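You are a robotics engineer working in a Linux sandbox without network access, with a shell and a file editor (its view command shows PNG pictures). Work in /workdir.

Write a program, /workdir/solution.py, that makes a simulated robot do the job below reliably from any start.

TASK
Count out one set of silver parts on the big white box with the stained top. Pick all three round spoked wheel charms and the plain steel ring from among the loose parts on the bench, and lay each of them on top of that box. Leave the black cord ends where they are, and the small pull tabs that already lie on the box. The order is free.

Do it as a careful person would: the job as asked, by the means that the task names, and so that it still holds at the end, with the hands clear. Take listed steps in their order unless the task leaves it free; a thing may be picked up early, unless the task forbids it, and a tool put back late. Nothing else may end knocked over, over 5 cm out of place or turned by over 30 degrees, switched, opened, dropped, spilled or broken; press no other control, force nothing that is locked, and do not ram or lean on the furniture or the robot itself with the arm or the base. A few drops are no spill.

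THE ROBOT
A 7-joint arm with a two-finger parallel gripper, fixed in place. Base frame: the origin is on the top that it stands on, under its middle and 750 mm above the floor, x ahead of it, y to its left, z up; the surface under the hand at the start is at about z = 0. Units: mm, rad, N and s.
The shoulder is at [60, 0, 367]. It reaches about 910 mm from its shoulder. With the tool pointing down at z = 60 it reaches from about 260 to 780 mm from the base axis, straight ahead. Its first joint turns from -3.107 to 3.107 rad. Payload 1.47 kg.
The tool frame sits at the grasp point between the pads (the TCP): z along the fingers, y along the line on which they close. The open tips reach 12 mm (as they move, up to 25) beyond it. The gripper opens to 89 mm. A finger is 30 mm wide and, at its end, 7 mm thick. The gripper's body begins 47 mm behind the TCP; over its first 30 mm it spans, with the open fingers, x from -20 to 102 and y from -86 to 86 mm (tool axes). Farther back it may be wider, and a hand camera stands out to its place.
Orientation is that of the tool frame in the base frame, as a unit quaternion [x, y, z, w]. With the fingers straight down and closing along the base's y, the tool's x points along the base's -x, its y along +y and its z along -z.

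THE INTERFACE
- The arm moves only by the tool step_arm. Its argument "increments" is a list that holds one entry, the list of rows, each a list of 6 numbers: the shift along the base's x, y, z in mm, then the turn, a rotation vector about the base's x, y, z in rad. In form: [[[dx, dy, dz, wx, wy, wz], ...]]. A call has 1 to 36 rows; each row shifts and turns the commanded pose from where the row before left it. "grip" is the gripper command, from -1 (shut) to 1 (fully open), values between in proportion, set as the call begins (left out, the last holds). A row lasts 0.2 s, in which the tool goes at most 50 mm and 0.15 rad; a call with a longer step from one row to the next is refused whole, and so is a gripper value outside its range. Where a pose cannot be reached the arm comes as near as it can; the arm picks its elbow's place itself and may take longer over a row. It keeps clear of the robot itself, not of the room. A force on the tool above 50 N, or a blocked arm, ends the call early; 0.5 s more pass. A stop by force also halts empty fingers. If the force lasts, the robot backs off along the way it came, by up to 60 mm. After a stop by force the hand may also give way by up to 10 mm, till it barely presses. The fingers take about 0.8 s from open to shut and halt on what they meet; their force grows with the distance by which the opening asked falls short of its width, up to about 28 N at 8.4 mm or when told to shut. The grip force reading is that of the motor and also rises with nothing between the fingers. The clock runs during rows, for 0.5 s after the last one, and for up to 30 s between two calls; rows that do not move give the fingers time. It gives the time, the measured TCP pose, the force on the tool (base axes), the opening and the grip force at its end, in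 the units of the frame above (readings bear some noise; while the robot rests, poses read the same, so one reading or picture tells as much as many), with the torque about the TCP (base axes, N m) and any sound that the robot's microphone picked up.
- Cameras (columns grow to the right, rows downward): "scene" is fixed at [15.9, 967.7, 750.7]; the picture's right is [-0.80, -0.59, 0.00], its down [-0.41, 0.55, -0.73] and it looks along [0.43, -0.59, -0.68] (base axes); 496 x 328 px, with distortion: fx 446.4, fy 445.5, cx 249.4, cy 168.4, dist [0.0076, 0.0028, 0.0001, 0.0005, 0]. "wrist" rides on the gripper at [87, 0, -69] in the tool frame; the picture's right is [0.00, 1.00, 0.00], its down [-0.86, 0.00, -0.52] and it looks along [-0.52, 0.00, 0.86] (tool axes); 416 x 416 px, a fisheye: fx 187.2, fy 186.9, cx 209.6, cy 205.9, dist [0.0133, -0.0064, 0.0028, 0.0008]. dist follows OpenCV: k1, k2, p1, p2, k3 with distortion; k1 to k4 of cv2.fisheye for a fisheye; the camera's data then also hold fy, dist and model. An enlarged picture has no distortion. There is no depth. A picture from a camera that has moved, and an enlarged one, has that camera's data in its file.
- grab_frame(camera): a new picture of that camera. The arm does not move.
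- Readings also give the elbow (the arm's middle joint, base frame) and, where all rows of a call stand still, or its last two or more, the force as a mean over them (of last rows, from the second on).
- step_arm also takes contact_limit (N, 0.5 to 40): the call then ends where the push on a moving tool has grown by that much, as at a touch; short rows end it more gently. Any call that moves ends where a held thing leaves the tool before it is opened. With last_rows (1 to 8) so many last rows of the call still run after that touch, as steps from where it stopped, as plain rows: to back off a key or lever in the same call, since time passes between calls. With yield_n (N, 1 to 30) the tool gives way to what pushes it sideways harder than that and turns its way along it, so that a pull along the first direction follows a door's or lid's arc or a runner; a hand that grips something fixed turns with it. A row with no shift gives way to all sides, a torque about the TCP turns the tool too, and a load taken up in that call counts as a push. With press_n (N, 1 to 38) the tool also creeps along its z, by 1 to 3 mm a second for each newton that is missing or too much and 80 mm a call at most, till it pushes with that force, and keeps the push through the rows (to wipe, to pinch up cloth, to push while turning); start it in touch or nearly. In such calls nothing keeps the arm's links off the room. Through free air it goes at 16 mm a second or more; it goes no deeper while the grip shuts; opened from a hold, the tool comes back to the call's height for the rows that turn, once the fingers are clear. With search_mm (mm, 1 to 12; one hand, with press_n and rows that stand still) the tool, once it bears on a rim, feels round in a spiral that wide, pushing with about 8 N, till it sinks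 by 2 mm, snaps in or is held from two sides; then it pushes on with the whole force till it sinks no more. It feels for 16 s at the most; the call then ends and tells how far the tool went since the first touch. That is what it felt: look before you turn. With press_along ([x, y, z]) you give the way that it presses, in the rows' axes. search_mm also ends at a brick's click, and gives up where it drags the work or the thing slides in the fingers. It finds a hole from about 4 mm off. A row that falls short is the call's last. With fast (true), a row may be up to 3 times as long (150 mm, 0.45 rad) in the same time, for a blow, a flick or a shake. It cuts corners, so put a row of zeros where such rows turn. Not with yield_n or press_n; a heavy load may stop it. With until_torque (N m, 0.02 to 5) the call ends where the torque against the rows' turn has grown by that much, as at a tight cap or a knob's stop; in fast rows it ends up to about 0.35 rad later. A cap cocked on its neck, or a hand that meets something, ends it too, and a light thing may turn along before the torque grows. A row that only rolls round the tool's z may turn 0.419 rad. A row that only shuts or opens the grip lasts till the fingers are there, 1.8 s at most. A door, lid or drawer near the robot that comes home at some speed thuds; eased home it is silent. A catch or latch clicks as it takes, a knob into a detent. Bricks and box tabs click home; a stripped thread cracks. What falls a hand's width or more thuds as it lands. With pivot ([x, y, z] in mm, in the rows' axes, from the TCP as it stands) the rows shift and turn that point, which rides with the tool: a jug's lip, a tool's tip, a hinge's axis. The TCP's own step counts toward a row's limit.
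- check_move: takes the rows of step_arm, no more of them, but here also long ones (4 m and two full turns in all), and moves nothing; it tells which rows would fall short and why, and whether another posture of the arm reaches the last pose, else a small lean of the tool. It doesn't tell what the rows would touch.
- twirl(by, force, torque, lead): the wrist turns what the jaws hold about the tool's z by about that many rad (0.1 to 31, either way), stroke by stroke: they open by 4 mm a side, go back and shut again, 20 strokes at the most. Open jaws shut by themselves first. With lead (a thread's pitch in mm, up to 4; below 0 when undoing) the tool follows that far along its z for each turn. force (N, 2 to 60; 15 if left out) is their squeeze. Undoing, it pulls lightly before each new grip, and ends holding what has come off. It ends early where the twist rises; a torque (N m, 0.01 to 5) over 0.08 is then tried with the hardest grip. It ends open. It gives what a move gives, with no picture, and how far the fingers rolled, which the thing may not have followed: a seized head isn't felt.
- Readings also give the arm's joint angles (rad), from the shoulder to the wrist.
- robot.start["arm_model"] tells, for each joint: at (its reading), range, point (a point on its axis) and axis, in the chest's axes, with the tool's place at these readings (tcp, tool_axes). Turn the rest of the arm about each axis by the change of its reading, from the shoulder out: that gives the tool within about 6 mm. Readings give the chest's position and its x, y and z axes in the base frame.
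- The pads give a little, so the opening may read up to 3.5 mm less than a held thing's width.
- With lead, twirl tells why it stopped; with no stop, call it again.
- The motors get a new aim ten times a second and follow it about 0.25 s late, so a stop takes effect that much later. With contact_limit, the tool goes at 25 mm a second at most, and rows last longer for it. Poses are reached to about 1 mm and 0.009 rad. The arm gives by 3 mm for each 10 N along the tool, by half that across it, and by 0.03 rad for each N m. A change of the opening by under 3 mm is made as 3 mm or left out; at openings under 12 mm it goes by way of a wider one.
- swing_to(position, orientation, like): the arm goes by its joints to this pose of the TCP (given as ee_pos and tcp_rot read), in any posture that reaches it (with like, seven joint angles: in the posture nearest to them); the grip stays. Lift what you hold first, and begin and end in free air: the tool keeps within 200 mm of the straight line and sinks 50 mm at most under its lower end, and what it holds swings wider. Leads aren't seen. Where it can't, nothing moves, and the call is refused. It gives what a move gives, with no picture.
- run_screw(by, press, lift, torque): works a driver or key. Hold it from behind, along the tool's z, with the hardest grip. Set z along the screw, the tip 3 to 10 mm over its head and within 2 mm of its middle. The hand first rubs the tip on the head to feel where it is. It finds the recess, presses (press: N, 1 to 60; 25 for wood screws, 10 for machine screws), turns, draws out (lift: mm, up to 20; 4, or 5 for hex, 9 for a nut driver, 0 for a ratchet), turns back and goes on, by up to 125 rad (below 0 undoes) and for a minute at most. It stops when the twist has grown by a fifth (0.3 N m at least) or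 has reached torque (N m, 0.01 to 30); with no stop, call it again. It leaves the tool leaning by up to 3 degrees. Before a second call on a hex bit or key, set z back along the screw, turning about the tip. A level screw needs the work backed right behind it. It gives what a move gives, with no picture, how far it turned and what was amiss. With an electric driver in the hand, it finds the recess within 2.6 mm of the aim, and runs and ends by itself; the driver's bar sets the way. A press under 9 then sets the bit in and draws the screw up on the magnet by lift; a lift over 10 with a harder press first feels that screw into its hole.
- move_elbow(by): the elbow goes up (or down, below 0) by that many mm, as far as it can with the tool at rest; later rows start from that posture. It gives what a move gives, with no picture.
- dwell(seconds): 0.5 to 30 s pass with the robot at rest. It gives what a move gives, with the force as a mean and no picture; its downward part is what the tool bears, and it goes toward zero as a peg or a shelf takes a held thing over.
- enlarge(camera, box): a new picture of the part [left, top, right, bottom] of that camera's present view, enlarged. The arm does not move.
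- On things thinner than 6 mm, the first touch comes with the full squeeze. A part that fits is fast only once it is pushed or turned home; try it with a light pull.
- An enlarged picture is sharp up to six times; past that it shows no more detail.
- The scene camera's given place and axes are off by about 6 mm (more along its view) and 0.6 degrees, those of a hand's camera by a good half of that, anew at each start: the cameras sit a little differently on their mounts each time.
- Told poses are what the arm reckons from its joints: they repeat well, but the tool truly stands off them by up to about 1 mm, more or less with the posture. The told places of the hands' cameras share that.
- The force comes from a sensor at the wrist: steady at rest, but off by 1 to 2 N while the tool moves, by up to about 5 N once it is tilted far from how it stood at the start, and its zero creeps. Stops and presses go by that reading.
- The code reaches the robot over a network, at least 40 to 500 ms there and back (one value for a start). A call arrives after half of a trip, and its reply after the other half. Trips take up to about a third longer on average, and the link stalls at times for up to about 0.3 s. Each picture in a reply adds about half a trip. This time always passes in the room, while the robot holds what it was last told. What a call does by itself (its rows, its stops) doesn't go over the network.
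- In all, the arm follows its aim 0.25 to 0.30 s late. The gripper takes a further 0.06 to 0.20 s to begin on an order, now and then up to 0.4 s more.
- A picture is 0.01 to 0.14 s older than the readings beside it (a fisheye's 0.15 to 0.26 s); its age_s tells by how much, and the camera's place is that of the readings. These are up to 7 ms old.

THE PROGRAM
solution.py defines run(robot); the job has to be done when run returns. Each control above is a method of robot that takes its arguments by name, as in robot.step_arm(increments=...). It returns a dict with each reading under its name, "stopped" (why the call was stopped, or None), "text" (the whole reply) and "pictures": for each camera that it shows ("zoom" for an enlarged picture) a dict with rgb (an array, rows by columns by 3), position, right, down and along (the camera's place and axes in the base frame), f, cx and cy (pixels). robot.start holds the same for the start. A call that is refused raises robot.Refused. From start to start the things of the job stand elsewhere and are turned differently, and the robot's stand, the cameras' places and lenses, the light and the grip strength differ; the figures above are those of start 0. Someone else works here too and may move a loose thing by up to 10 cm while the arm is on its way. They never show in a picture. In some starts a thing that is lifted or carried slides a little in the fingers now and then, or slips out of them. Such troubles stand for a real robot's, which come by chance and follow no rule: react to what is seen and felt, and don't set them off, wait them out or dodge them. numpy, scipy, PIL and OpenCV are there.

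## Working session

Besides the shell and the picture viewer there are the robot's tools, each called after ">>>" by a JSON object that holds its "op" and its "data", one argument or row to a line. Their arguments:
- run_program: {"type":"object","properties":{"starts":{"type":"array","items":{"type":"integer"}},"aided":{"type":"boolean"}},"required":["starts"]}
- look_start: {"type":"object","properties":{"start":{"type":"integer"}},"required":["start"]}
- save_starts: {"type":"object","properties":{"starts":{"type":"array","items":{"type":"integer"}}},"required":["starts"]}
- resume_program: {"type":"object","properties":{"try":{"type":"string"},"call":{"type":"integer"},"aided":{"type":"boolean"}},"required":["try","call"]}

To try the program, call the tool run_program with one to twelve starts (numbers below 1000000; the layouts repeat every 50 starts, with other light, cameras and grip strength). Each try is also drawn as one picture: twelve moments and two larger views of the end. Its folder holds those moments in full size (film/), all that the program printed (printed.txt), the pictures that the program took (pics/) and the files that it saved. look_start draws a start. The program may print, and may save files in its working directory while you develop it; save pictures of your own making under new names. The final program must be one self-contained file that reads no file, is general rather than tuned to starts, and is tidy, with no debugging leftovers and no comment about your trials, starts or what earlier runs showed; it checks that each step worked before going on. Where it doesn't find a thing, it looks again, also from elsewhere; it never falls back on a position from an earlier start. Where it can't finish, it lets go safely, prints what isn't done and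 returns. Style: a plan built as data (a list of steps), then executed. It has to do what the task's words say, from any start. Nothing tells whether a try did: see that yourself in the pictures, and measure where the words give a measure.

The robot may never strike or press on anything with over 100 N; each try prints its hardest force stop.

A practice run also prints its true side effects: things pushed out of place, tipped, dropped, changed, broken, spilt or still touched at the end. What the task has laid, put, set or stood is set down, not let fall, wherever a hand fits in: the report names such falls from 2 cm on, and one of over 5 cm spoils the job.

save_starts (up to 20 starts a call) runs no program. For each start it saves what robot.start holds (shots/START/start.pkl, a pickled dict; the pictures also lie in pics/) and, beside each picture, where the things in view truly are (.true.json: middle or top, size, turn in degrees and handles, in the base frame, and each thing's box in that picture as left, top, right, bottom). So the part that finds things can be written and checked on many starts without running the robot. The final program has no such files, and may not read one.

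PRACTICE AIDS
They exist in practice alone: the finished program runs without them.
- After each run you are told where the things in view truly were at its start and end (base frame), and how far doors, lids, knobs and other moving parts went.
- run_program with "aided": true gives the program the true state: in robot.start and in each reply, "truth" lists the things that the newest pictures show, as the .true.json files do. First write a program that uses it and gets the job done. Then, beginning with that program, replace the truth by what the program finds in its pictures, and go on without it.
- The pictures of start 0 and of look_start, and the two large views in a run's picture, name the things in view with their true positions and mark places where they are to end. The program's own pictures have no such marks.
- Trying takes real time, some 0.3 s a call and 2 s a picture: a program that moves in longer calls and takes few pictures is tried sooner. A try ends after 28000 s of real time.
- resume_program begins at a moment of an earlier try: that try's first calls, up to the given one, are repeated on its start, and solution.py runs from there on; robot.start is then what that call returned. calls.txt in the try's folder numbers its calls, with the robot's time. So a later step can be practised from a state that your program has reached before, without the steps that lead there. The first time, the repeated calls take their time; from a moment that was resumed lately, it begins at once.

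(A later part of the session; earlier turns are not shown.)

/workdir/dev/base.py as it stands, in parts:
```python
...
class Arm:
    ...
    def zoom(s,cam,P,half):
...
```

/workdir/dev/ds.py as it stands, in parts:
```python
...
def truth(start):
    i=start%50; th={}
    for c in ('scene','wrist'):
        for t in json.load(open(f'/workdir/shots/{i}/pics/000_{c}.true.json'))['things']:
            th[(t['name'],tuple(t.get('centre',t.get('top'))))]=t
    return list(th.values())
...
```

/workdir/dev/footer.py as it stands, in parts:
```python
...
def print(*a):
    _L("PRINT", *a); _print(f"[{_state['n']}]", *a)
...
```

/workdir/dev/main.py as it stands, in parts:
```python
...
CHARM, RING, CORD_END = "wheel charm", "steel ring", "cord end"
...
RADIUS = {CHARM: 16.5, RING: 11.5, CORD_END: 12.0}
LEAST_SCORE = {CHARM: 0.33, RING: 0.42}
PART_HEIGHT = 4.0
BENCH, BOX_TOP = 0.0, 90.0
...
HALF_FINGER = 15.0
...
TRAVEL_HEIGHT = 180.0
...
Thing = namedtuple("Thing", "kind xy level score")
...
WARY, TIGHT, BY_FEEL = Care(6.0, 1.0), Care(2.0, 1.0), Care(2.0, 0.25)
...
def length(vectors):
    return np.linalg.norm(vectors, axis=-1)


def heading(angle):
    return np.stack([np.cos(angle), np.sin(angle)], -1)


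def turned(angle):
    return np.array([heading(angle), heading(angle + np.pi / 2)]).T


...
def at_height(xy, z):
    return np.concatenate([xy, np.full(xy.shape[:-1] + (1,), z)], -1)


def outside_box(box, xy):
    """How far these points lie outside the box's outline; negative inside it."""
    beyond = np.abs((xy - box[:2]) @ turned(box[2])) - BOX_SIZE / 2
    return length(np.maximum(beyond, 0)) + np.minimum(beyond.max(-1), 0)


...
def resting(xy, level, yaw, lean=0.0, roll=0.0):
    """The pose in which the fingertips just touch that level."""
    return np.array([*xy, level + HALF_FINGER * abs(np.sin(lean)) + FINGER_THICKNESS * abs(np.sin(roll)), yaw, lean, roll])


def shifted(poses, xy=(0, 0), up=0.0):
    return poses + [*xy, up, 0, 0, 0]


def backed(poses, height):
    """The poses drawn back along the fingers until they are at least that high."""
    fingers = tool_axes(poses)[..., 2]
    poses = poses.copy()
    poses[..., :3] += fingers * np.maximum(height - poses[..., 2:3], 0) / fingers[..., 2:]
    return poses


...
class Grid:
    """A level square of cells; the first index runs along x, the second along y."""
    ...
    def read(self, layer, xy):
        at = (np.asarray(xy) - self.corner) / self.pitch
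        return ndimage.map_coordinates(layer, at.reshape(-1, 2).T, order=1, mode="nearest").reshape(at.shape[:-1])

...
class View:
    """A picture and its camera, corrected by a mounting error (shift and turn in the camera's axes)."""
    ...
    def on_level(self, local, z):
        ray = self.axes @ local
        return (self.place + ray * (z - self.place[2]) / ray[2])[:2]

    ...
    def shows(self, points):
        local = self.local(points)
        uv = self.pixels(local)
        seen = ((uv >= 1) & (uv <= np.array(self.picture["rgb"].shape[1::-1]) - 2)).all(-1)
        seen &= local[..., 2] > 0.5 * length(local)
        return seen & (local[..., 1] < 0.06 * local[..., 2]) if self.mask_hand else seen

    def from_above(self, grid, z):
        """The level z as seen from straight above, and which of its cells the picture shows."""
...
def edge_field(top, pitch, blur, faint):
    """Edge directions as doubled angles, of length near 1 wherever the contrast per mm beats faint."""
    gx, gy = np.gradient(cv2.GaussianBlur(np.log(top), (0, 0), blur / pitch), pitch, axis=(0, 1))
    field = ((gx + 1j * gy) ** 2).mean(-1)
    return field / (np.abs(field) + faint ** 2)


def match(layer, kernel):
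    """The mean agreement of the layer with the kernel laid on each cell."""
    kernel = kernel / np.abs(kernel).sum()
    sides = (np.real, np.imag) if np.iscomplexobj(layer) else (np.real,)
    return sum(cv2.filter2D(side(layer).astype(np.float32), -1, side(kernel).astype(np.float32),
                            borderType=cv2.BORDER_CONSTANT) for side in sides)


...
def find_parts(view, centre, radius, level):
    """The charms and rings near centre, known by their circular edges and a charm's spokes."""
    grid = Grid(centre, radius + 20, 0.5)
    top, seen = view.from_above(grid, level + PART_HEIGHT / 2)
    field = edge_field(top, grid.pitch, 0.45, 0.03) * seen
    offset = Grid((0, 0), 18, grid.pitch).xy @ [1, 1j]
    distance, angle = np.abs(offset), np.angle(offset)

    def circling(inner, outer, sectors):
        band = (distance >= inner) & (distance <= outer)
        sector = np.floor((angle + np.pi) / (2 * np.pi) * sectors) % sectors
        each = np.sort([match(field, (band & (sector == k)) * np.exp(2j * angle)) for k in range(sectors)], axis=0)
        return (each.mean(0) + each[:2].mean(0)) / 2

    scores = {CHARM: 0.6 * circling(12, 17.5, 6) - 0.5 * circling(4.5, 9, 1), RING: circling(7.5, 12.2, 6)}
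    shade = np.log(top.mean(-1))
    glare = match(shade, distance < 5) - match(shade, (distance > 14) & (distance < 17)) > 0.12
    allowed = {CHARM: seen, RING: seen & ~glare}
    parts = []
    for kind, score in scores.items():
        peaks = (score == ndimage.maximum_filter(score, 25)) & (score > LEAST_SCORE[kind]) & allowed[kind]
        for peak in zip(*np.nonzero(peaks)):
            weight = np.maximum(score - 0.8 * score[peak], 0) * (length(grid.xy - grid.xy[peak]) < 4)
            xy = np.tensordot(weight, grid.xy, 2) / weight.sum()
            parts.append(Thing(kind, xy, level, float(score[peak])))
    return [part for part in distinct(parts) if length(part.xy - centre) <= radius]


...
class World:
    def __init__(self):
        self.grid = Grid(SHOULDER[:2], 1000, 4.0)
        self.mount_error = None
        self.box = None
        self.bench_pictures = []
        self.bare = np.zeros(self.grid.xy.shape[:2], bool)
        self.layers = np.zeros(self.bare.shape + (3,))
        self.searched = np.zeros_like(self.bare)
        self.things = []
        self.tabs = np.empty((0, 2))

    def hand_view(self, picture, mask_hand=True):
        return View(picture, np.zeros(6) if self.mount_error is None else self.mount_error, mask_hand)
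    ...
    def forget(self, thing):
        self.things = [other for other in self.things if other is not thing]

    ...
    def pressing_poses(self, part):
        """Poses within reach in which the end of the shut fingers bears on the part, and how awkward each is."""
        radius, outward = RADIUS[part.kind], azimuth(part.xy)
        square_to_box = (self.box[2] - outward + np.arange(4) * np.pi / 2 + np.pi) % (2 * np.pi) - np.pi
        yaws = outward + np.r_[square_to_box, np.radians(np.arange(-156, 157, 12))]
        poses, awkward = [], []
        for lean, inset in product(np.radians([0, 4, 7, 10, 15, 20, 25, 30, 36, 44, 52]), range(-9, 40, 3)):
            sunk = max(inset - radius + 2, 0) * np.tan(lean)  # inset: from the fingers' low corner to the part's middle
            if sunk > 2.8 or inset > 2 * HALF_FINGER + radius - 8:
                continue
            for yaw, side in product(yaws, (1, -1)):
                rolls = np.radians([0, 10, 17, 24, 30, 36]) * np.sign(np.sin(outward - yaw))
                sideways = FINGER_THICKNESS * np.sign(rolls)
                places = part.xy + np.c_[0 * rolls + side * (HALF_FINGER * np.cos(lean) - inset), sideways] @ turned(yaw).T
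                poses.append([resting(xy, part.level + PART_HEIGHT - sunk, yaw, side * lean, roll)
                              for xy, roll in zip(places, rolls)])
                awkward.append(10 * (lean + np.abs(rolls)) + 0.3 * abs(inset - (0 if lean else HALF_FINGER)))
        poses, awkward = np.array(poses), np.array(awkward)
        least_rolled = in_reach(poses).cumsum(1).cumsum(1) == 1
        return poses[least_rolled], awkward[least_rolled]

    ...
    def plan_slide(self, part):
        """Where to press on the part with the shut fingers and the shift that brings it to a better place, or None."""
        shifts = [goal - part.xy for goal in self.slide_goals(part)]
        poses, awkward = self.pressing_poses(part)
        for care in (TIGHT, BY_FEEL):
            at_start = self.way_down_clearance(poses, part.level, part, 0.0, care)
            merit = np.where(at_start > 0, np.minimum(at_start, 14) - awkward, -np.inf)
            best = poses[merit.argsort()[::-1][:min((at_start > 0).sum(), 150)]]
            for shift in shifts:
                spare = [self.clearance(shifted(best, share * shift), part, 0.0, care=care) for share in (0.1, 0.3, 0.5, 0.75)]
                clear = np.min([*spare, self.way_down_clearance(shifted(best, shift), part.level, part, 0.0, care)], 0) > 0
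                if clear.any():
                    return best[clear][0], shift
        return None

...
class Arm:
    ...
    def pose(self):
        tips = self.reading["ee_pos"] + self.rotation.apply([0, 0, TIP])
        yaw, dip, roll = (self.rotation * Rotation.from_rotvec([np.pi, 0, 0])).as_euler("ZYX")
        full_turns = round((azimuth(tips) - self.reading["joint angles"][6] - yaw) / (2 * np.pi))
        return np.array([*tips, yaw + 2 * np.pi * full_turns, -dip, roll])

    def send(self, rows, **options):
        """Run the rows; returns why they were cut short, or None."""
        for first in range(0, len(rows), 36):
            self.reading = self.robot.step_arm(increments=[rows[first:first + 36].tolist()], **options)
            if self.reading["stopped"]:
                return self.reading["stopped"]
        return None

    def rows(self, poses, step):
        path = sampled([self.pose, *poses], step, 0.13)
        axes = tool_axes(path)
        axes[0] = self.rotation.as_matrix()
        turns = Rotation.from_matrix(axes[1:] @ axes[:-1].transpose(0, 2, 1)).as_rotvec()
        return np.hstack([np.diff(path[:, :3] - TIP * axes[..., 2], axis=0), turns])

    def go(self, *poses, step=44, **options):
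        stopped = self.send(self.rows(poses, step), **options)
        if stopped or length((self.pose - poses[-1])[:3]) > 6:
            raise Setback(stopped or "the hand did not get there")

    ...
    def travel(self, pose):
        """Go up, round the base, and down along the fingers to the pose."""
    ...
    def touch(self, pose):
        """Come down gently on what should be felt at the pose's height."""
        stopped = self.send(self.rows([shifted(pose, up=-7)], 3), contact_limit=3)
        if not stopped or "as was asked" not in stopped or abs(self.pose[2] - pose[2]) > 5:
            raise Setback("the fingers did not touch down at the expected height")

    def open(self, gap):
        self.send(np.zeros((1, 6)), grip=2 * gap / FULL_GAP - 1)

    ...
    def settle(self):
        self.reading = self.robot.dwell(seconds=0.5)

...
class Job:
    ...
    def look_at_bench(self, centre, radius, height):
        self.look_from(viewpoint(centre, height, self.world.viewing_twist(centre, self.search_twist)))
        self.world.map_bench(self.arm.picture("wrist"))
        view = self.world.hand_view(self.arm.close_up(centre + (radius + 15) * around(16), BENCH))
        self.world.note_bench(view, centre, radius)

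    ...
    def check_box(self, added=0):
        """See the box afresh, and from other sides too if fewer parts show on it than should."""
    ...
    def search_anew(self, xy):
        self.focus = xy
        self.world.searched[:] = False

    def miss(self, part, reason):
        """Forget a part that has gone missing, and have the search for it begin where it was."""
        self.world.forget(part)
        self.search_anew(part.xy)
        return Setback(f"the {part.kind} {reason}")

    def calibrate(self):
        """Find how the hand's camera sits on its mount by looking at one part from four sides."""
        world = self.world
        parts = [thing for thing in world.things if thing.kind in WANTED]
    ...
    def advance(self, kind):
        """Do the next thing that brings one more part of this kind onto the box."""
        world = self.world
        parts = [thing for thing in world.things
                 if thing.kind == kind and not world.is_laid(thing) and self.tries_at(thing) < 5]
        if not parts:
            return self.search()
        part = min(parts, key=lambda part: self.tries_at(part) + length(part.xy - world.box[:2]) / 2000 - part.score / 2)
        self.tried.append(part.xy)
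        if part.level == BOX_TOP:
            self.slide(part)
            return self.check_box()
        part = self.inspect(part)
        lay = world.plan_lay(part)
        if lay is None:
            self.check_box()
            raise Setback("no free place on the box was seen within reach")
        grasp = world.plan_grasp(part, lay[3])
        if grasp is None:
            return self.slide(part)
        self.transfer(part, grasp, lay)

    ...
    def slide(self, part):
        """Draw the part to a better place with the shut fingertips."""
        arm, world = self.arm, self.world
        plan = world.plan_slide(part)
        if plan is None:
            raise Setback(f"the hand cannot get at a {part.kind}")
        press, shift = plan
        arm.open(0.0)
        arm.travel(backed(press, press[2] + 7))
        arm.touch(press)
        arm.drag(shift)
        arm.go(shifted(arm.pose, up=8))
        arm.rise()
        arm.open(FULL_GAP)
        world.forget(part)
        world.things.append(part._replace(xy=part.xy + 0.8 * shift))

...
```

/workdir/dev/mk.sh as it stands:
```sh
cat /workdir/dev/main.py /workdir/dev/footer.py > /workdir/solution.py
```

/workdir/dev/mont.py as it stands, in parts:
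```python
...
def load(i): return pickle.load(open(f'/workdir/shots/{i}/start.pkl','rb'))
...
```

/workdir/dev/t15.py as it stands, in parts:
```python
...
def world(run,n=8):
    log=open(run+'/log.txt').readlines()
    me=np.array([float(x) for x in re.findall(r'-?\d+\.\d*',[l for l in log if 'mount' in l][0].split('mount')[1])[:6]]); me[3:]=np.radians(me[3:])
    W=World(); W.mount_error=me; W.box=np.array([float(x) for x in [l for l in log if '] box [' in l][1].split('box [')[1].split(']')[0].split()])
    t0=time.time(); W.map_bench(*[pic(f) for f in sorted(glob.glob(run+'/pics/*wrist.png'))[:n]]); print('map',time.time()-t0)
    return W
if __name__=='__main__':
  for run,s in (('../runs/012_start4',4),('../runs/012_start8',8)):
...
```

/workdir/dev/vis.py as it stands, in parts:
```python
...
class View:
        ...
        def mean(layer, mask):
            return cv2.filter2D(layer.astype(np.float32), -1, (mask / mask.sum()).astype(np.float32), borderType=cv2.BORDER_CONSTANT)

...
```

View /workdir/runs/014_start11/film.png

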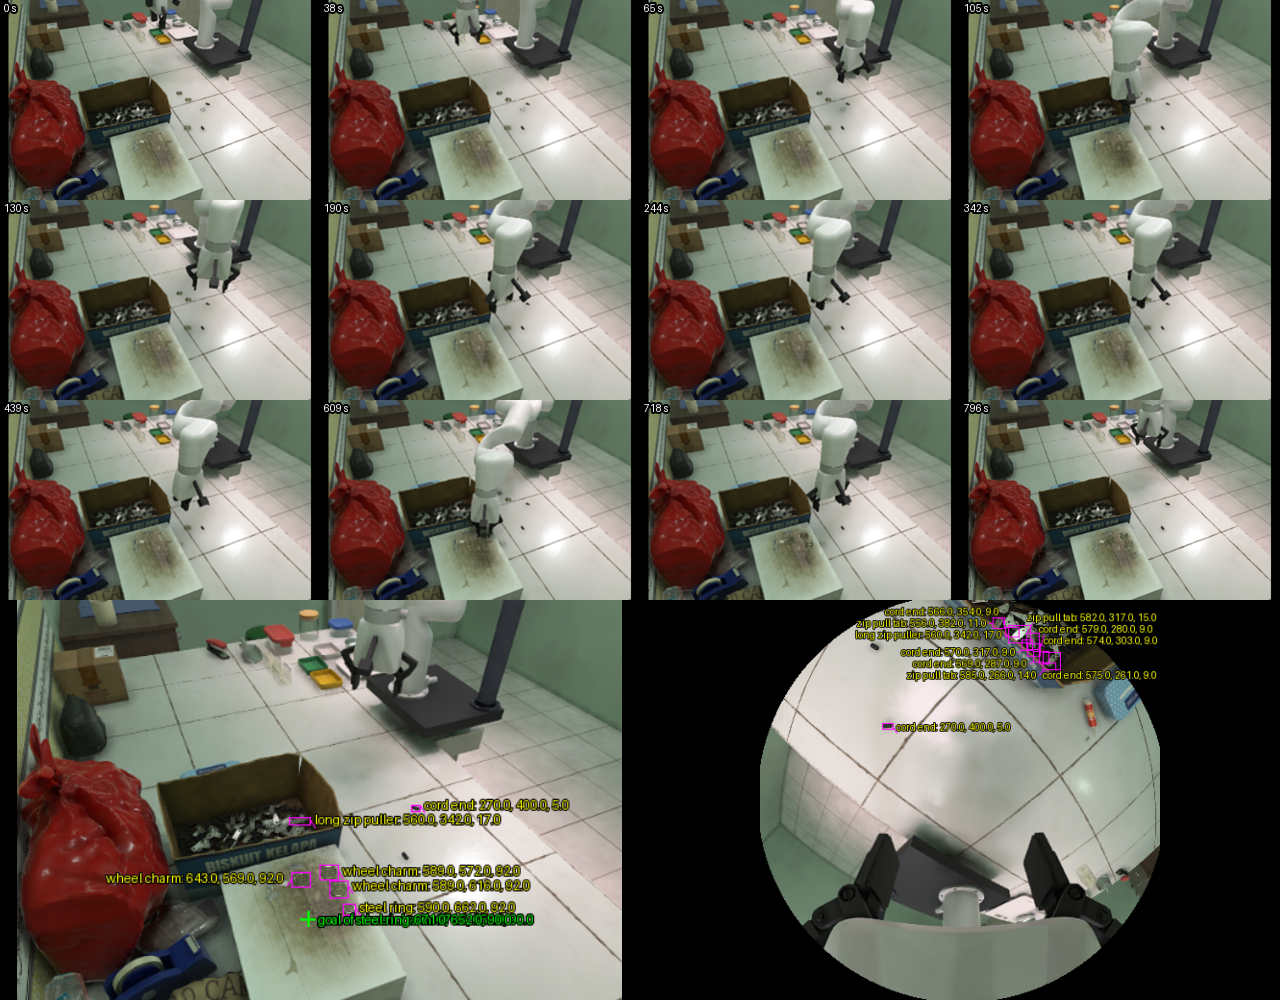

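```bash
cd /workdir/dev; python3 - <<'E'
s=open('main.py').read()
def rep(a,b,n=1):
    global s
    assert s.count(a)>=1,a
    if n==1: assert s.count(a)==1,(a,s.count(a))
    s=s.replace(a,b)
rep('''        stopped = self.send(self.rows([shifted(pose, up=-7)], 3), contact_limit=3)
''','''        way = (pose - self.pose)[:3]
        stopped = self.send(self.rows([shifted(pose, -7 * way[:2] / way[2], up=-7)], 3), contact_limit=3)
''')
rep('''            if sunk > 2.8 or inset > 2 * HALF_FINGER + radius - 8:
                continue
''','''            hooks = abs(inset) <= radius - 8
            if not hooks and (lean > 0.2 or sunk > 2.8 or not 0 < inset < 2 * HALF_FINGER + radius - 8):
                continue
''')
rep("[0, 4, 7, 10, 15, 20, 25, 30, 36, 44, 52]), range(-9, 40, 3))","[0, 4, 7, 10, 15, 20, 25, 30, 36, 44]), range(-6, 40, 2))")
rep('''        for care in (TIGHT, BY_FEEL):
''','''        for press in self.presses:  # what did not move the part before is the last choice
            awkward += 8 * (length((poses - press) * [1, 1, 0, 30, 60, 60]) < 8)
        for care in (TIGHT, BY_FEEL):
''')
rep('''        self.tabs = np.empty((0, 2))
''','''        self.tabs = np.empty((0, 2))
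        self.presses = []
''')
rep('''            self.slide(part)
            return self.check_box()
''','''            return self.slide(part)
''')
rep('''        """Draw the part to a better place with the shut fingertips."""''','''        """Draw the part to a better place with the shut fingertips, and see where it has got to."""''')
rep('''        arm.open(0.0)
''','''        world.presses.append(press)
        arm.open(0.0)
''')
rep('''        world.forget(part)
        world.things.append(part._replace(xy=part.xy + 0.8 * shift))
''','''        self.search_anew(part.xy)
        if part.level == BOX_TOP:
            self.check_box()
        else:
            self.look_at_bench(part.xy + shift / 2, 120, TRAVEL_HEIGHT)
''')
open('main.py','w').write(s)
E
time python3 t15.py 2>&1 | grep -v route; sh mk.sh
```

```text
map 2.5763657093048096
rim [59, 58, 54, 50, 50, 47, 47, 52, 60, 66]
steel ring (535, 568) slide (array([-9.21,  0.56,  4.05]), array([176.52, -10.  ,  -0.  ]), array([-80.,   0.])) 2.7
wheel charm (530, 620) slide (array([-14.24,   8.84,   5.92]), array([172.84, -10.  , -17.  ]), array([-129.34,  -53.58])) 2.4
steel ring (538, 660) slide None 2.0
wheel charm (527, 525) slide (array([ 2.78, -0.17, 14.42]), array([-3.48, 44.  ,  0.  ]), array([-101.63,   42.1 ])) 3.1
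wheel charm (447, 404) slide (array([13.69, -3.35,  9.13]), array([166.23, -20.  ,  -0.  ]), array([-24.75,  24.75])) 3.3
wheel charm (480, 390) slide (array([12.11, -0.74, 12.82]), array([176.52, -36.  ,  -0.  ]), array([-77.78,  77.78])) 3.0
wheel charm (495, 390) slide (array([ 4.11, -0.44, 12.82]), array([173.88, -36.  ,  -0.  ]), array([-98.99,  98.99])) 2.6
wheel charm (505, 470) slide (array([ 4.13, -0.25, 12.82]), array([176.52, -36.  ,  -0.  ]), array([-110.,    0.])) 2.7
steel ring (490, 280) slide (array([10.01,  1.6 , 12.82]), array([189.07, -36.  ,  -0.  ]), array([-101.63,   42.1 ])) 2.3
steel ring (505, 480) slide (array([ 9.94,  1.96, 12.82]), array([191.17, -36.  ,  -0.  ]), array([-77.78,  77.78])) 2.2
wheel charm (480, 740) slide None 1.9
wheel charm (300, 750) slide (array([ 4.14, 12.95, 10.34]), array([72.26, 25.  ,  0.  ]), array([ -53.58, -129.34])) 4.6
box (560, 570) slide (array([ 6.1 , 10.9 , 97.88]), array([60.74, 15.  , -0.  ]), array([21.92, -3.36])) 2.5
box (558, 640) slide (array([  7.98,  10.25, 101.5 ]), array([52.11, 30.  ,  0.  ]), array([28.17, -3.49])) 3.2
box (600, 520) slide (array([ 1.22, 20.06, 99.13]), array([86.52, 20.  , -0.  ]), array([-14.  ,  31.36])) 1.4
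map 2.4893720149993896
rim [53, 49, 52, 53, 50, 49, 50, 49, 52, 56]
steel ring (535, 568) slide (array([-11.41,  12.75,   3.07]), array([131.83,  -7.  ,  -0.  ]), array([ 0., 80.])) 2.8
wheel charm (530, 620) slide (array([-8.82,  9.86,  4.22]), array([131.83, -10.  ,  -0.  ]), array([-21.05,  50.81])) 2.7
steel ring (538, 660) slide (array([-6.2 , 17.42,  4.28]), array([131.83,  -7.  , -10.  ]), array([-50.81,  21.05])) 2.4
wheel charm (527, 525) slide (array([ 1.86, -2.08, 14.42]), array([-48.17,  44.  ,   0.  ]), array([-166.3 ,   68.88])) 3.4
wheel charm (447, 404) slide (array([  9.4 , -10.5 ,   9.13]), array([131.83, -20.  ,  -0.  ]), array([ 0., 35.])) 3.4
wheel charm (480, 390) slide (array([ 8.09, -9.04, 12.82]), array([131.83, -36.  ,  -0.  ]), array([-42.1 , 101.63])) 3.0
wheel charm (495, 390) slide (array([ 3.44, -2.29, 12.82]), array([146.33, -36.  ,  -0.  ]), array([-77.78,  77.78])) 3.0
wheel charm (505, 470) slide (array([ 2.76, -3.08, 12.82]), array([131.83, -36.  ,  -0.  ]), array([  0., 140.])) 2.9
steel ring (490, 280) slide (array([ 6.76, -7.55, 12.82]), array([131.83, -36.  ,  -0.  ]), array([-42.1 , 101.63])) 2.5
steel ring (505, 480) slide (array([ 8.44, -5.61, 12.82]), array([146.39, -36.  ,  -0.  ]), array([  0., 140.])) 2.8
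wheel charm (480, 740) slide (array([12.33,  4.08, 11.5 ]), array([198.32, -30.  ,  -0.  ]), array([-166.3 ,  -68.88])) 3.2
wheel charm (300, 750) slide None 4.8
box (560, 570) slide (array([ 0.98,  0.18, 94.  ]), array([190.42,  -0.  ,  -0.  ]), array([ 18.85, -18.2 ])) 4.6
box (558, 640) slide (array([11.15,  9.98, 95.05]), array([41.83,  4.  , -0.  ]), array([ 22.92, -22.43])) 4.3
box (600, 520) slide (array([11.16,  9.97, 95.05]), array([41.77,  4.  , -0.  ]), array([17.29, 17.59])) 1.6
real	1m37.611s
user	1m30.138s
sys	0m6.599s
```

>>> {"op": "resume_program", "data": {
  "try": "012_start11",
  "call": 72,
  "aided": true
}}

```text
start 11: the program ran to its end; ended at 853 s after 394 calls; force stops 0; side effects: none; picture: runs/015_start11/film.png
truly, at the start (base frame, mm): wheel charm middle [361.0, 264.0, 2.0], turned 151.0 degrees; white counting box top top [671.0, 652.0, 90.0], turned -93.0 degrees; wheel charm middle [343.0, 330.0, 2.0], turned 127.0 degrees; wheel charm middle [441.0, 501.0, 2.0], turned -30.0 degrees; steel ring middle [314.0, 424.0, 2.0], turned 158.0 degrees; small glue bottle middle [590.0, 113.0, 9.0], turned -109.0 degrees; zip pull tab middle [609.0, 276.0, 16.0], turned -115.0 degrees; long zip puller middle [560.0, 342.0, 17.0], turned 2.0 degrees; blue tissue pack middle [714.0, 120.0, 23.0]; zip pull tab middle [593.0, 331.0, 16.0], turned 10.0 degrees; zip pull tab middle [643.0, 283.0, 15.0], turned 39.0 degrees; teardrop zip puller middle [611.0, 314.0, 12.0], turned 80.0 degrees; zip pull tab middle [630.0, 312.0, 10.0], turned -1.0 degrees; zip pull tab middle [574.0, 365.0, 16.0], turned -25.0 degrees; long zip puller middle [604.0, 348.0, 18.0], turned 25.0 degrees
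truly, at the end (base frame, mm): wheel charm middle [639.0, 587.0, 92.0], turned 154.0 degrees; white counting box top top [671.0, 652.0, 90.0], turned -93.0 degrees; wheel charm middle [595.0, 615.0, 92.0], turned 123.0 degrees; wheel charm middle [590.0, 573.0, 92.0], turned -117.0 degrees; steel ring middle [437.0, 578.0, 2.0], turned 6.0 degrees; cord end middle [270.0, 400.0, 5.0], turned -50.0 degrees; cord end middle [380.0, 530.0, 5.0], turned -90.0 degrees; long zip puller middle [560.0, 342.0, 17.0], turned 2.0 degrees; zip pull tab middle [574.0, 365.0, 16.0], turned -25.0 degrees
[112] lay steel ring 1 of 1 on the box: the steel ring is no longer where it was
[122] lay steel ring 1 of 1 on the box: the steel ring is no longer where it was
[132] lay steel ring 1 of 1 on the box: the steel ring is no longer where it was
[142] lay steel ring 1 of 1 on the box: the steel ring is no longer where it was
[152] lay steel ring 1 of 1 on the box: the steel ring is no longer where it was
[198] Not done: lay steel ring 1 of 1 on the box
[260] lay wheel charm 3 of 3 on the box: stopped in row 7: the held thing left the tool; the commanded pose is now the measured one
[393] Not done: count 1 steel ring on the box
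[394] steel ring: 0 of 1 on the box - the job is not done
[394] wheel charm: 3 of 3 on the box
calls 394 clock 853.4 slides 4
```

```bash
cd /workdir; grep -E "SLIDE|press_along|contact_limit': 3|bench|PRINT" $(ls -d runs/*_start11 | tail -1)/log.txt | sed 's/wh([^ ]* *[^ ]*\]//g' | cut -c1-170 | sed -n 6,34p
```

```text
[47 t=189.6] bench [532.25 565.78] 105 st(535,568)s0.72e[-0.8 -0.9]   co(270,398)  co(379,528)
[47 t=189.6] SLIDE (array([525.61, 568.38,   4.05,   3.09,  -0.17,  -0.  ]), array([-110.,    0.]))
[51 t=209.1] send 6 {'contact_limit': 3} -> [525.96 568.31   4.55   3.1   -0.17   0.  ] gap 0.0 F [0.0, -0.2, 0.7] stopped in row 6: the force on the tool changed by as m
[52 t=214.7] send 25 {'press_n': 3, 'press_along': [0, 0, -1]} -> [414.76 568.96   2.95   3.1   -0.17  -0.  ] gap 0.0 F [2.0, 0.3, 3.2] 
[59 t=225.1] bench [479.83 567.95] 120  co(382,530) st(536,569)s0.73e[-1.7 -0.8]   co(270,398)
[63 t=231.1] bench [535.73 568.81] 105 st(536,569)s0.74e[-1.6 -0.6]  co(382,530)   co(270,398)
[63 t=231.1] SLIDE (array([518.49, 567.93,   3.07,   3.18,  -0.12,  -0.  ]), array([-110.,    0.]))
[67 t=250.6] send 5 {'contact_limit': 3} -> [518.82 567.2    3.58   3.18  -0.12   0.  ] gap 0.0 F [0.0, 0.1, 0.4] stopped in row 4: the force on the tool changed by as mu
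[68 t=256.3] send 25 {'press_n': 3, 'press_along': [0, 0, -1]} -> [408.02 568.     2.29   3.18  -0.13   0.  ] gap 0.0 F [1.7, -0.1, 2.9] 
[75 t=265.9] bench [480.59 568.56] 120  co(381,530) st(536,570)s0.71e[-1.  -2.3]   co(270,398)
[79 t=273.3] bench [536.04 570.31] 105 st(535,570)s0.72e[-0.5 -2. ]  co(381,530)   co(270,398)
[79 t=273.3] SLIDE (array([519.8 , 579.87,   4.28,   2.97,  -0.12,  -0.17]), array([-110.,    0.]))
[83 t=293.4] send 6 {'contact_limit': 3} -> [520.35 579.79   4.14   2.97  -0.12  -0.17] gap 0.0 F [0.0, 0.5, 0.8] stopped in row 5: the force on the tool changed by as mu
[84 t=299.0] send 25 {'press_n': 3, 'press_along': [0, 0, -1]} -> [409.99 579.89   3.14   2.97  -0.12  -0.17] gap 0.0 F [1.5, 0.3, 2.2] 
[91 t=308.8] bench [480.47 570.05] 120  co(382,530) st(515,577)s0.78e[-1.2 -0.6]   co(270,398)
[95 t=315.0] bench [515.23 576.63] 105 st(515,577)s0.78e[-1.1 -0.7]  co(382,530)   co(270,398)
[95 t=315.0] SLIDE (array([523.89, 576.24,  14.42,  -0.05,   0.77,   0.  ]), array([-80.,   0.]))
[100 t=339.6] send 7 {'contact_limit': 3} -> [527.57 577.3   10.55  -0.04   0.77  -0.  ] gap 0.0 F [0.4, 0.1, 1.4] stopped in row 7: the force on the tool changed by as m
[101 t=344.1] send 19 {'press_n': 3, 'press_along': [0, 0, -1]} -> [447.27 578.    10.45  -0.04   0.77  -0.  ] gap 0.0 F [0.7, 0.2, 2.3] 
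[108 t=353.6] bench [475.11 576.65] 120  co(381,530) st(438,578)s0.77e[-0.9 -0.1]   co(270,398)
[112 t=359.3] bench [437.89 578.12] 105  co(382,530)   co(270,398)
[112 t=359.3] PRINT lay steel ring 1 of 1 on the box: the steel ring is no longer where it was
[118 t=366.9] bench [436. 580.] 145  co(382,530) st(438,579)s0.74e[-1.  -0.5]   co(270,398)
[122 t=372.8] bench [438.   578.54] 105  co(382,530)   co(270,398)
[122 t=372.8] PRINT lay steel ring 1 of 1 on the box: the steel ring is no longer where it was
[128 t=380.1] bench [436. 580.] 145  co(381,530) st(438,579)s0.74e[-1.1 -0.6]   co(270,398)
[132 t=385.9] bench [438.09 578.6 ] 105  co(382,530)   co(270,398)
[132 t=385.9] PRINT lay steel ring 1 of 1 on the box: the steel ring is no longer where it was
[138 t=393.1] bench [440. 580.] 145  co(382,530) st(438,579)s0.73e[-1.1 -0.6]   co(270,398)
```

```bash
cd /workdir/dev; ls ../runs/015_start11/pics | sed -n 1,200p | grep zoom.png | tr '\n' ' '; cat > t17.py <<'E'
from main import *; from ds import *
import sys
out=[]
me=np.array([0.64,-1.94,-0.46,*np.radians([.13,.04,.01])])
c=np.array([438,578.])
for f in sorted(glob.glob('../runs/015_start11/pics/*zoom.png')):
    v=View(pic(f),me,True)
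    if not v.shows(at_height(c,0.)) : continue
    n=int(f.split('/')[-1][:3])
    r=find_parts(v,c,20,0.)
    top,seen=v.from_above(Grid(c,40,0.4),2.)
    im=top.clip(0,255).astype(np.uint8)[:,:,::-1].copy(); cv2.putText(im,f"{n} {[round(t.score,2) for t in r]}",(2,14),0,0.45,(0,0,255),1); out.append(im)
out=out[10:34]
while len(out)%6: out.append(out[0]*0)
cv2.imwrite('/tmp/a.png',np.vstack([np.hstack(out[i:i+6]) for i in range(0,len(out),6)]))
E
python3 t17.py
```

```text
095_zoom.png 096_zoom.png 097_zoom.png 102_zoom.png 107_zoom.png 111_zoom.png 116_zoom.png 121_zoom.png 125_zoom.png 128_zoom.png 132_zoom.png 135_zoom.png 139_zoom.png 140_zoom.png 141_zoom.png 146_zoom.png 160_zoom.png 165_zoom.png 179_zoom.png 184_zoom.png 198_zoom.png 202_zoom.png 217_zoom.png 221_zoom.png 228_zoom.png 232_zoom.png 238_zoom.png 243_zoom.png 249_zoom.png 253_zoom.png 260_zoom.png 264_zoom.png 270_zoom.png 274_zoom.png 279_zoom.png 283_zoom.png 287_zoom.png 292_zoom.png 296_zoom.png 300_zoom.png 304_zoom.png 309_zoom.png 313_zoom.png 317_zoom.png 323_zoom.png 337_zoom.png 338_zoom.png 339_zoom.png 343_zoom.png 348_zoom.png 362_zoom.png 363_zoom.png 364_zoom.png 368_zoom.png 374_zoom.png 385_zoom.png 386_zoom.png 387_zoom.png 392_zoom.png 396_zoom.png 
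```

View /tmp/a.png

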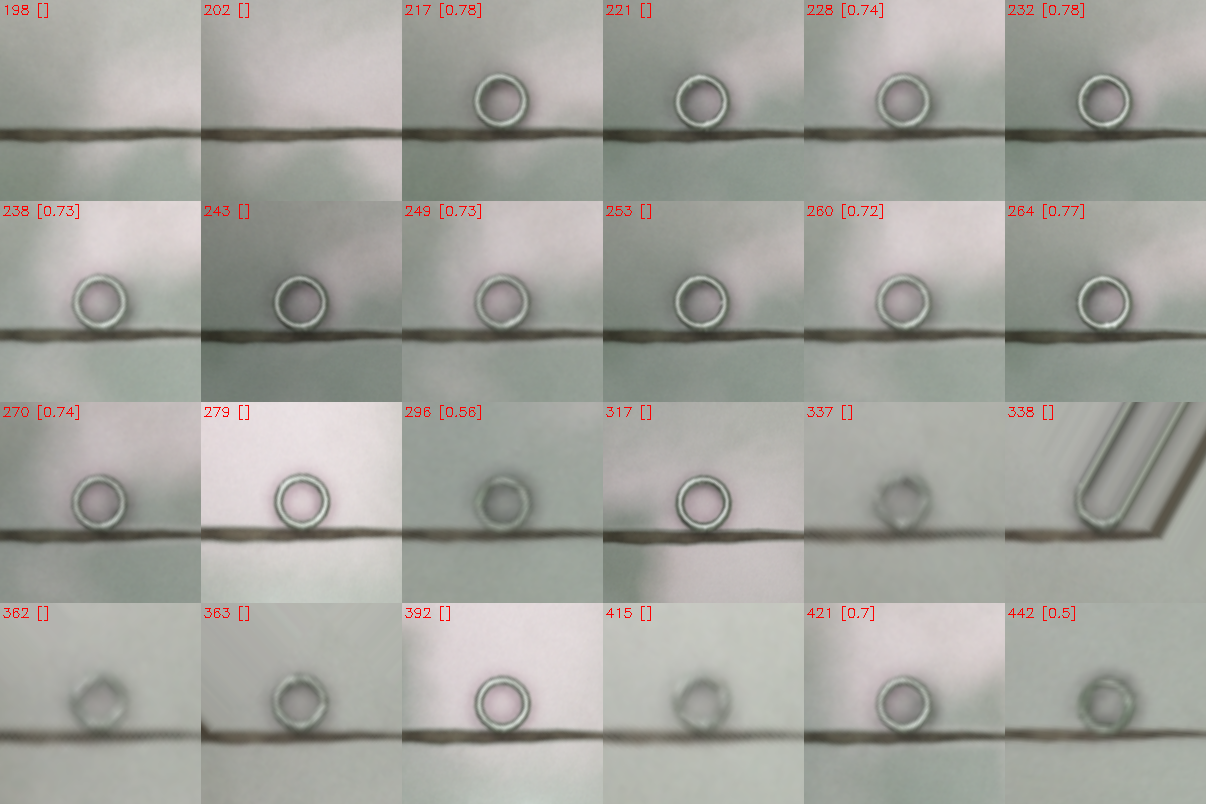

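```bash
cd /workdir/dev; cat > t18.py <<'E'
from main import *; from ds import *
import sys,pickle
from multiprocessing import Pool
def cands(view,centre,radius,level):
    grid = Grid(centre, radius + 20, 0.5)
    top, seen = view.from_above(grid, level + PART_HEIGHT / 2)
    field = edge_field(top, grid.pitch, 0.45, 0.03) * seen
    offset = Grid((0, 0), 18, grid.pitch).xy @ [1, 1j]
    distance, angle = np.abs(offset), np.angle(offset)
    def circling(inner, outer, sectors):
        band = (distance >= inner) & (distance <= outer)
        sector = np.floor((angle + np.pi) / (2 * np.pi) * sectors) % sectors
        each = np.sort([match(field, (band & (sector == k)) * np.exp(2j * angle)) for k in range(sectors)], axis=0)
        return (each.mean(0) + each[:2].mean(0)) / 2
    ch=0.6 * circling(12, 17.5, 6) - 0.5 * circling(4.5, 9, 1); score=circling(7.5, 12.2, 6)
    shade = np.log(top.mean(-1)); out=[]
    for pk in zip(*np.nonzero((score == ndimage.maximum_filter(score, 25)) & (score > 0.40) & seen)):
        xy=grid.xy[pk]
        if length(xy-centre)>radius or ch[length(grid.xy-xy)<15].max()>0.33: continue
        d=length(grid.xy-xy); hole=shade[d<5]; sur=shade[(d>14)&(d<17)]
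        th,_=view.from_above(Grid(xy,24,0.5),level+2)
        out.append((float(score[pk]),hole.mean()-sur.mean(),hole.mean()-np.percentile(sur,75),th.clip(0,255).astype(np.uint8),level))
    return out
def job(a):
    f,box=a; v=View(pic(f),np.zeros(6),True); out=[]
    c0=v.on_level(np.array([0,0,1.]),0.)
    p=v.picture; h,w=p['rgb'].shape[:2]; ray=np.array([(w/2-p['cx'])/p['f'],(h/2-p['cy'])/p['f'],1])
    c=v.on_level(ray,90.)
    if outside_box(box,c)<0 and v.place[2]>300: return [(f,)+r for r in cands(v,c,130,90.)]
    return [(f,)+r for r in cands(v,v.on_level(ray,0.),130,0.)]
if __name__=='__main__':
    jobs=[]
    for run in sorted(glob.glob('../runs/01[0245]_*')):
        s=int(run.split('start')[1]); b=[t for t in truth(s) if 'box top' in t['name']][0]
        box=np.array([*b['top'][:2],np.radians(b['yaw'])]); jobs+=[(f,box) for f in sorted(glob.glob(run+'/pics/*zoom.png'))]
    print(len(jobs))
    R=sum(Pool(4).map(job,jobs),[]); pickle.dump(R,open('/tmp/R.pkl','wb')); print(len(R))
E
nproc; time OMP_NUM_THREADS=1 python3 t18.py; cat > t19.py <<'E'
import pickle,numpy as np,cv2
R=pickle.load(open('/tmp/R.pkl','rb'))
sel=[r for r in R if r[1]<0.6 or r[2]>0.08]
sel.sort(key=lambda r:-r[3]); print(len(sel))
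out=[]
for f,s,g,g2,th,l in sel[:96]:
    im=np.vstack([th[:,:,::-1],np.full((26,th.shape[1],3),255,np.uint8)]).copy()
    cv2.putText(im,f"s{s:.2f} L{l:.0f}",(1,108),0,0.38,(0,0,0),1); cv2.putText(im,f"{g:.2f} {g2:.2f}",(1,120),0,0.38,(0,0,200),1); out.append(im)
while len(out)%12: out.append(out[0]*0)
cv2.imwrite('/tmp/a.png',np.vstack([np.hstack(out[i:i+12]) for i in range(0,len(out),12)]))
E
python3 t19.py
```

```text
2
440
210
92
real	1m41.285s
user	3m12.257s
sys	0m7.472s
```

View /tmp/a.png

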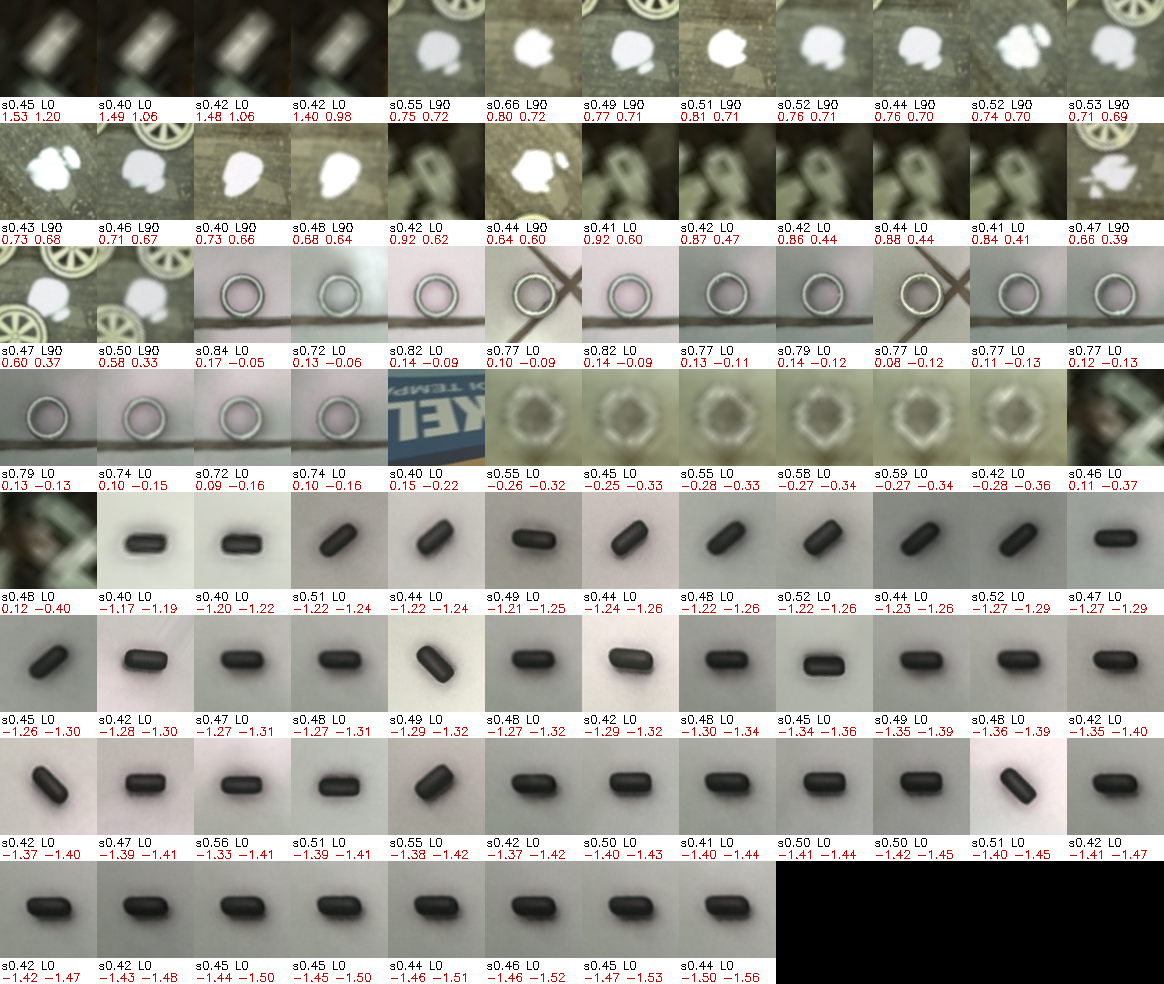

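```bash
cd /workdir/dev; python3 - <<'E'
s=open('main.py').read()
def rep(a,b,n=1):
    global s
    assert s.count(a)>=1,a
    if n==1: assert s.count(a)==1,(a,s.count(a))
    s=s.replace(a,b)
rep('''    scores = {CHARM: 0.6 * circling(12, 17.5, 6) - 0.5 * circling(4.5, 9, 1), RING: circling(7.5, 12.2, 6)}
    shade = np.log(top.mean(-1))
    glare = match(shade, distance < 5) - match(shade, (distance > 14) & (distance < 17)) > 0.12
    allowed = {CHARM: seen, RING: seen & ~glare}
    parts = []
    for kind, score in scores.items():
        peaks = (score == ndimage.maximum_filter(score, 25)) & (score > LEAST_SCORE[kind]) & allowed[kind]
        for peak in zip(*np.nonzero(peaks)):
            weight = np.maximum(score - 0.8 * score[peak], 0) * (length(grid.xy - grid.xy[peak]) < 4)
            xy = np.tensordot(weight, grid.xy, 2) / weight.sum()
            parts.append(Thing(kind, xy, level, float(score[peak])))
''','''    scores = {CHARM: 0.6 * circling(12, 17.5, 6) - 0.5 * circling(4.5, 9, 1), RING: circling(7.5, 12.2, 6)}
    shade, parts = top.mean(-1), []
    for kind, score in scores.items():
        peaks = (score == ndimage.maximum_filter(score, 25)) & (score > LEAST_SCORE[kind]) & seen
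        for peak in zip(*np.nonzero(peaks)):
            away = length(grid.xy - grid.xy[peak])
            is_glare = shade[away < 5].mean() > 1.15 * np.percentile(shade[(away > 14) & (away < 17)], 75)
            if kind == CHARM or not is_glare:
                weight = np.maximum(score - 0.8 * score[peak], 0) * (away < 4)
                parts.append(Thing(kind, np.tensordot(weight, grid.xy, 2) / weight.sum(), level, float(score[peak])))
''')
open('main.py','w').write(s)
E
cat > exp.py <<'E'

def run(robot):
    arm = Arm(robot)
    def where(kind, near):
        arm.settle()
        t = robot.grab_frame(camera="wrist")["truth"]
        return min((np.array(x["centre"][:2]) for x in t if x["name"] == kind), key=lambda p: length(p - near))
    arm.open(0.0)
    for kind, xy, cfgs in ((RING, np.array([314., 424.]), [(0,0,15,3),(0,0,34,3),(4,0,30,3),(7,0,28,3),(7,10,28,3),(7,0,28,10),(7,10,28,10),(4,10,30,3),(0,10,34,3),(7,20,28,3),(10,10,24,3),(7,10,28,1.5)]),
                           (CHARM, np.array([441., 501.]), [(0,0,15,3),(0,0,36,3),(7,0,30,3),(7,10,30,3),(20,0,0,3),(36,0,8,3)])):
        side = 1
        yaw = 0.3
        arm.travel(np.array([*xy, 180, yaw, 0, 0])); xy = where(kind, xy)
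        for lean, roll, inset, force in cfgs:
            r = RADIUS[kind]; l, ro = np.radians([lean, roll])
            sunk = max(inset - r + 2, 0) * np.tan(l)
            p = xy + turned(yaw) @ [side * (15 * np.cos(l) - inset), 7 * np.sign(ro)]
            press = resting(p, 4 - sunk, yaw, side * l, ro)
            arm.go(backed(press, 60), backed(press, press[2] + 9), step=20)
            try: arm.touch(press)
            except Setback as e: print(e)
            z = arm.pose[2] - resting(p, 0, yaw, l, ro)[2]
            shift = -side * 30 * heading(yaw)
            rows = np.vstack([np.zeros((2, 6)), np.tile([*shift / 7, 0, 0, 0, 0], (7, 1))])
            arm.send(rows, press_n=force, press_along=[0, 0, -1])
            arm.go(shifted(arm.pose, up=8), np.array([*xy, 90, yaw, 0, 0]))
            new = where(kind, xy)
            print(kind[:2], lean, roll, inset, force, "z %.1f" % z, "moved", ((new - xy) @ turned(yaw) * [-side, 1]).round())
            if length(new - xy) > 10: side = -side
            xy = new
E
cat main.py exp.py > ../solution.py
```

```text
(no output)
```

>>> {"op": "run_program", "data": {
  "starts": [11],
  "aided": true
}}

```text
start 11: the program crashed; ended at 60 s after 38 calls; force stops 0; side effects: none; picture: runs/016_start11/film.png
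truly, at the start (base frame, mm): wheel charm middle [361.0, 264.0, 2.0], turned 151.0 degrees; white counting box top top [671.0, 652.0, 90.0], turned -93.0 degrees; wheel charm middle [343.0, 330.0, 2.0], turned 127.0 degrees; wheel charm middle [441.0, 501.0, 2.0], turned -30.0 degrees; steel ring middle [314.0, 424.0, 2.0], turned 158.0 degrees; small glue bottle middle [590.0, 113.0, 9.0], turned -109.0 degrees; zip pull tab middle [609.0, 276.0, 16.0], turned -115.0 degrees; long zip puller middle [560.0, 342.0, 17.0], turned 2.0 degrees; blue tissue pack middle [714.0, 120.0, 23.0]; zip pull tab middle [593.0, 331.0, 16.0], turned 10.0 degrees; zip pull tab middle [643.0, 283.0, 15.0], turned 39.0 degrees; teardrop zip puller middle [611.0, 314.0, 12.0], turned 80.0 degrees; zip pull tab middle [630.0, 312.0, 10.0], turned -1.0 degrees; zip pull tab middle [574.0, 365.0, 16.0], turned -25.0 degrees; long zip puller middle [604.0, 348.0, 18.0], turned 25.0 degrees
truly, at the end (base frame, mm): wheel charm middle [361.0, 264.0, 2.0], turned 151.0 degrees; white counting box top top [671.0, 652.0, 90.0], turned -93.0 degrees; wheel charm middle [343.0, 330.0, 2.0], turned 127.0 degrees; wheel charm middle [441.0, 501.0, 2.0], turned -30.0 degrees; steel ring middle [325.0, 432.0, 2.0], turned 73.0 degrees; cord end middle [270.0, 400.0, 5.0], turned -50.0 degrees; cord end middle [380.0, 530.0, 5.0], turned -90.0 degrees; long zip puller middle [560.0, 342.0, 17.0], turned 2.0 degrees; zip pull tab middle [574.0, 365.0, 16.0], turned -25.0 degrees; teardrop zip puller middle [581.0, 374.0, 14.0], turned -148.0 degrees; zip pull tab middle [593.0, 331.0, 16.0], turned 10.0 degrees; long zip puller middle [604.0, 348.0, 18.0], turned 25.0 degrees; long zip puller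 middle [608.0, 363.0, 14.0], turned -62.0 degrees; teardrop zip puller middle [611.0, 314.0, 12.0], turned 80.0 degrees; zip pull tab middle [628.0, 334.0, 15.0], turned -33.0 degrees; zip pull tab middle [641.0, 532.0, 91.0], turned -20.0 degrees
st 0 0 15 3 z 4.3 moved [12.  2.]
st 0 0 34 3 z 4.3 moved [ 1. -1.]
st 4 0 30 3 z 2.9 moved [0. 0.]
st 7 0 28 3 z 2.0 moved [1. 1.]
st 7 10 28 3 z 1.0 moved [22.  4.]
Traceback (most recent call last):
  File "solution.py", line 1003, in run
    arm.go(shifted(arm.pose, up=8), np.array([*xy, 90, yaw, 0, 0]))
    ~~~~~~^^^^^^^^^^^^^^^^^^^^^^^^^^^^^^^^^^^^^^^^^^^^^^^^^^^^^^^^^
  File "solution.py", line 666, in go
    raise Setback(stopped or "the hand did not get there")
<run_path>.Setback: the hand did not get there
```

```bash
cd /workdir; ls runs/016_start11; tail -12 runs/016_start11/calls.txt; tail -5 runs/016_start11/printed.txt; ls runs/016_start11/pics | tail; head -c 300 solution.py
```

```text
calls.txt
film
film.png
pics
printed.txt
solution.py
27 43.6 s dwell
28 43.7 s grab_frame
29 45.4 s step_arm
30 47.1 s step_arm
31 49.6 s step_arm
32 51.1 s step_arm
33 52.3 s dwell
34 52.4 s grab_frame
35 54.1 s step_arm
36 55.8 s step_arm
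37 58.2 s step_arm
38 59.6 s step_arm
    arm.go(shifted(arm.pose, up=8), np.array([*xy, 90, yaw, 0, 0]))
    ~~~~~~^^^^^^^^^^^^^^^^^^^^^^^^^^^^^^^^^^^^^^^^^^^^^^^^^^^^^^^^^
  File "solution.py", line 666, in go
    raise Setback(stopped or "the hand did not get there")
<run_path>.Setback: the hand did not get there
012_wrist.json
012_wrist.png
020_wrist.json
020_wrist.png
028_wrist.json
028_wrist.png
035_wrist.json
035_wrist.png
043_wrist.json
043_wrist.png
"""Lay the three wheel charms and the steel ring on top of the stained white box.

Lengths are in mm and angles in rad, in the base frame. A hand pose is the array
[x, y, z, yaw, lean, roll]: the middle of the fingertips, the heading of the hand's camera side,
how far the fingers point out towards t
```

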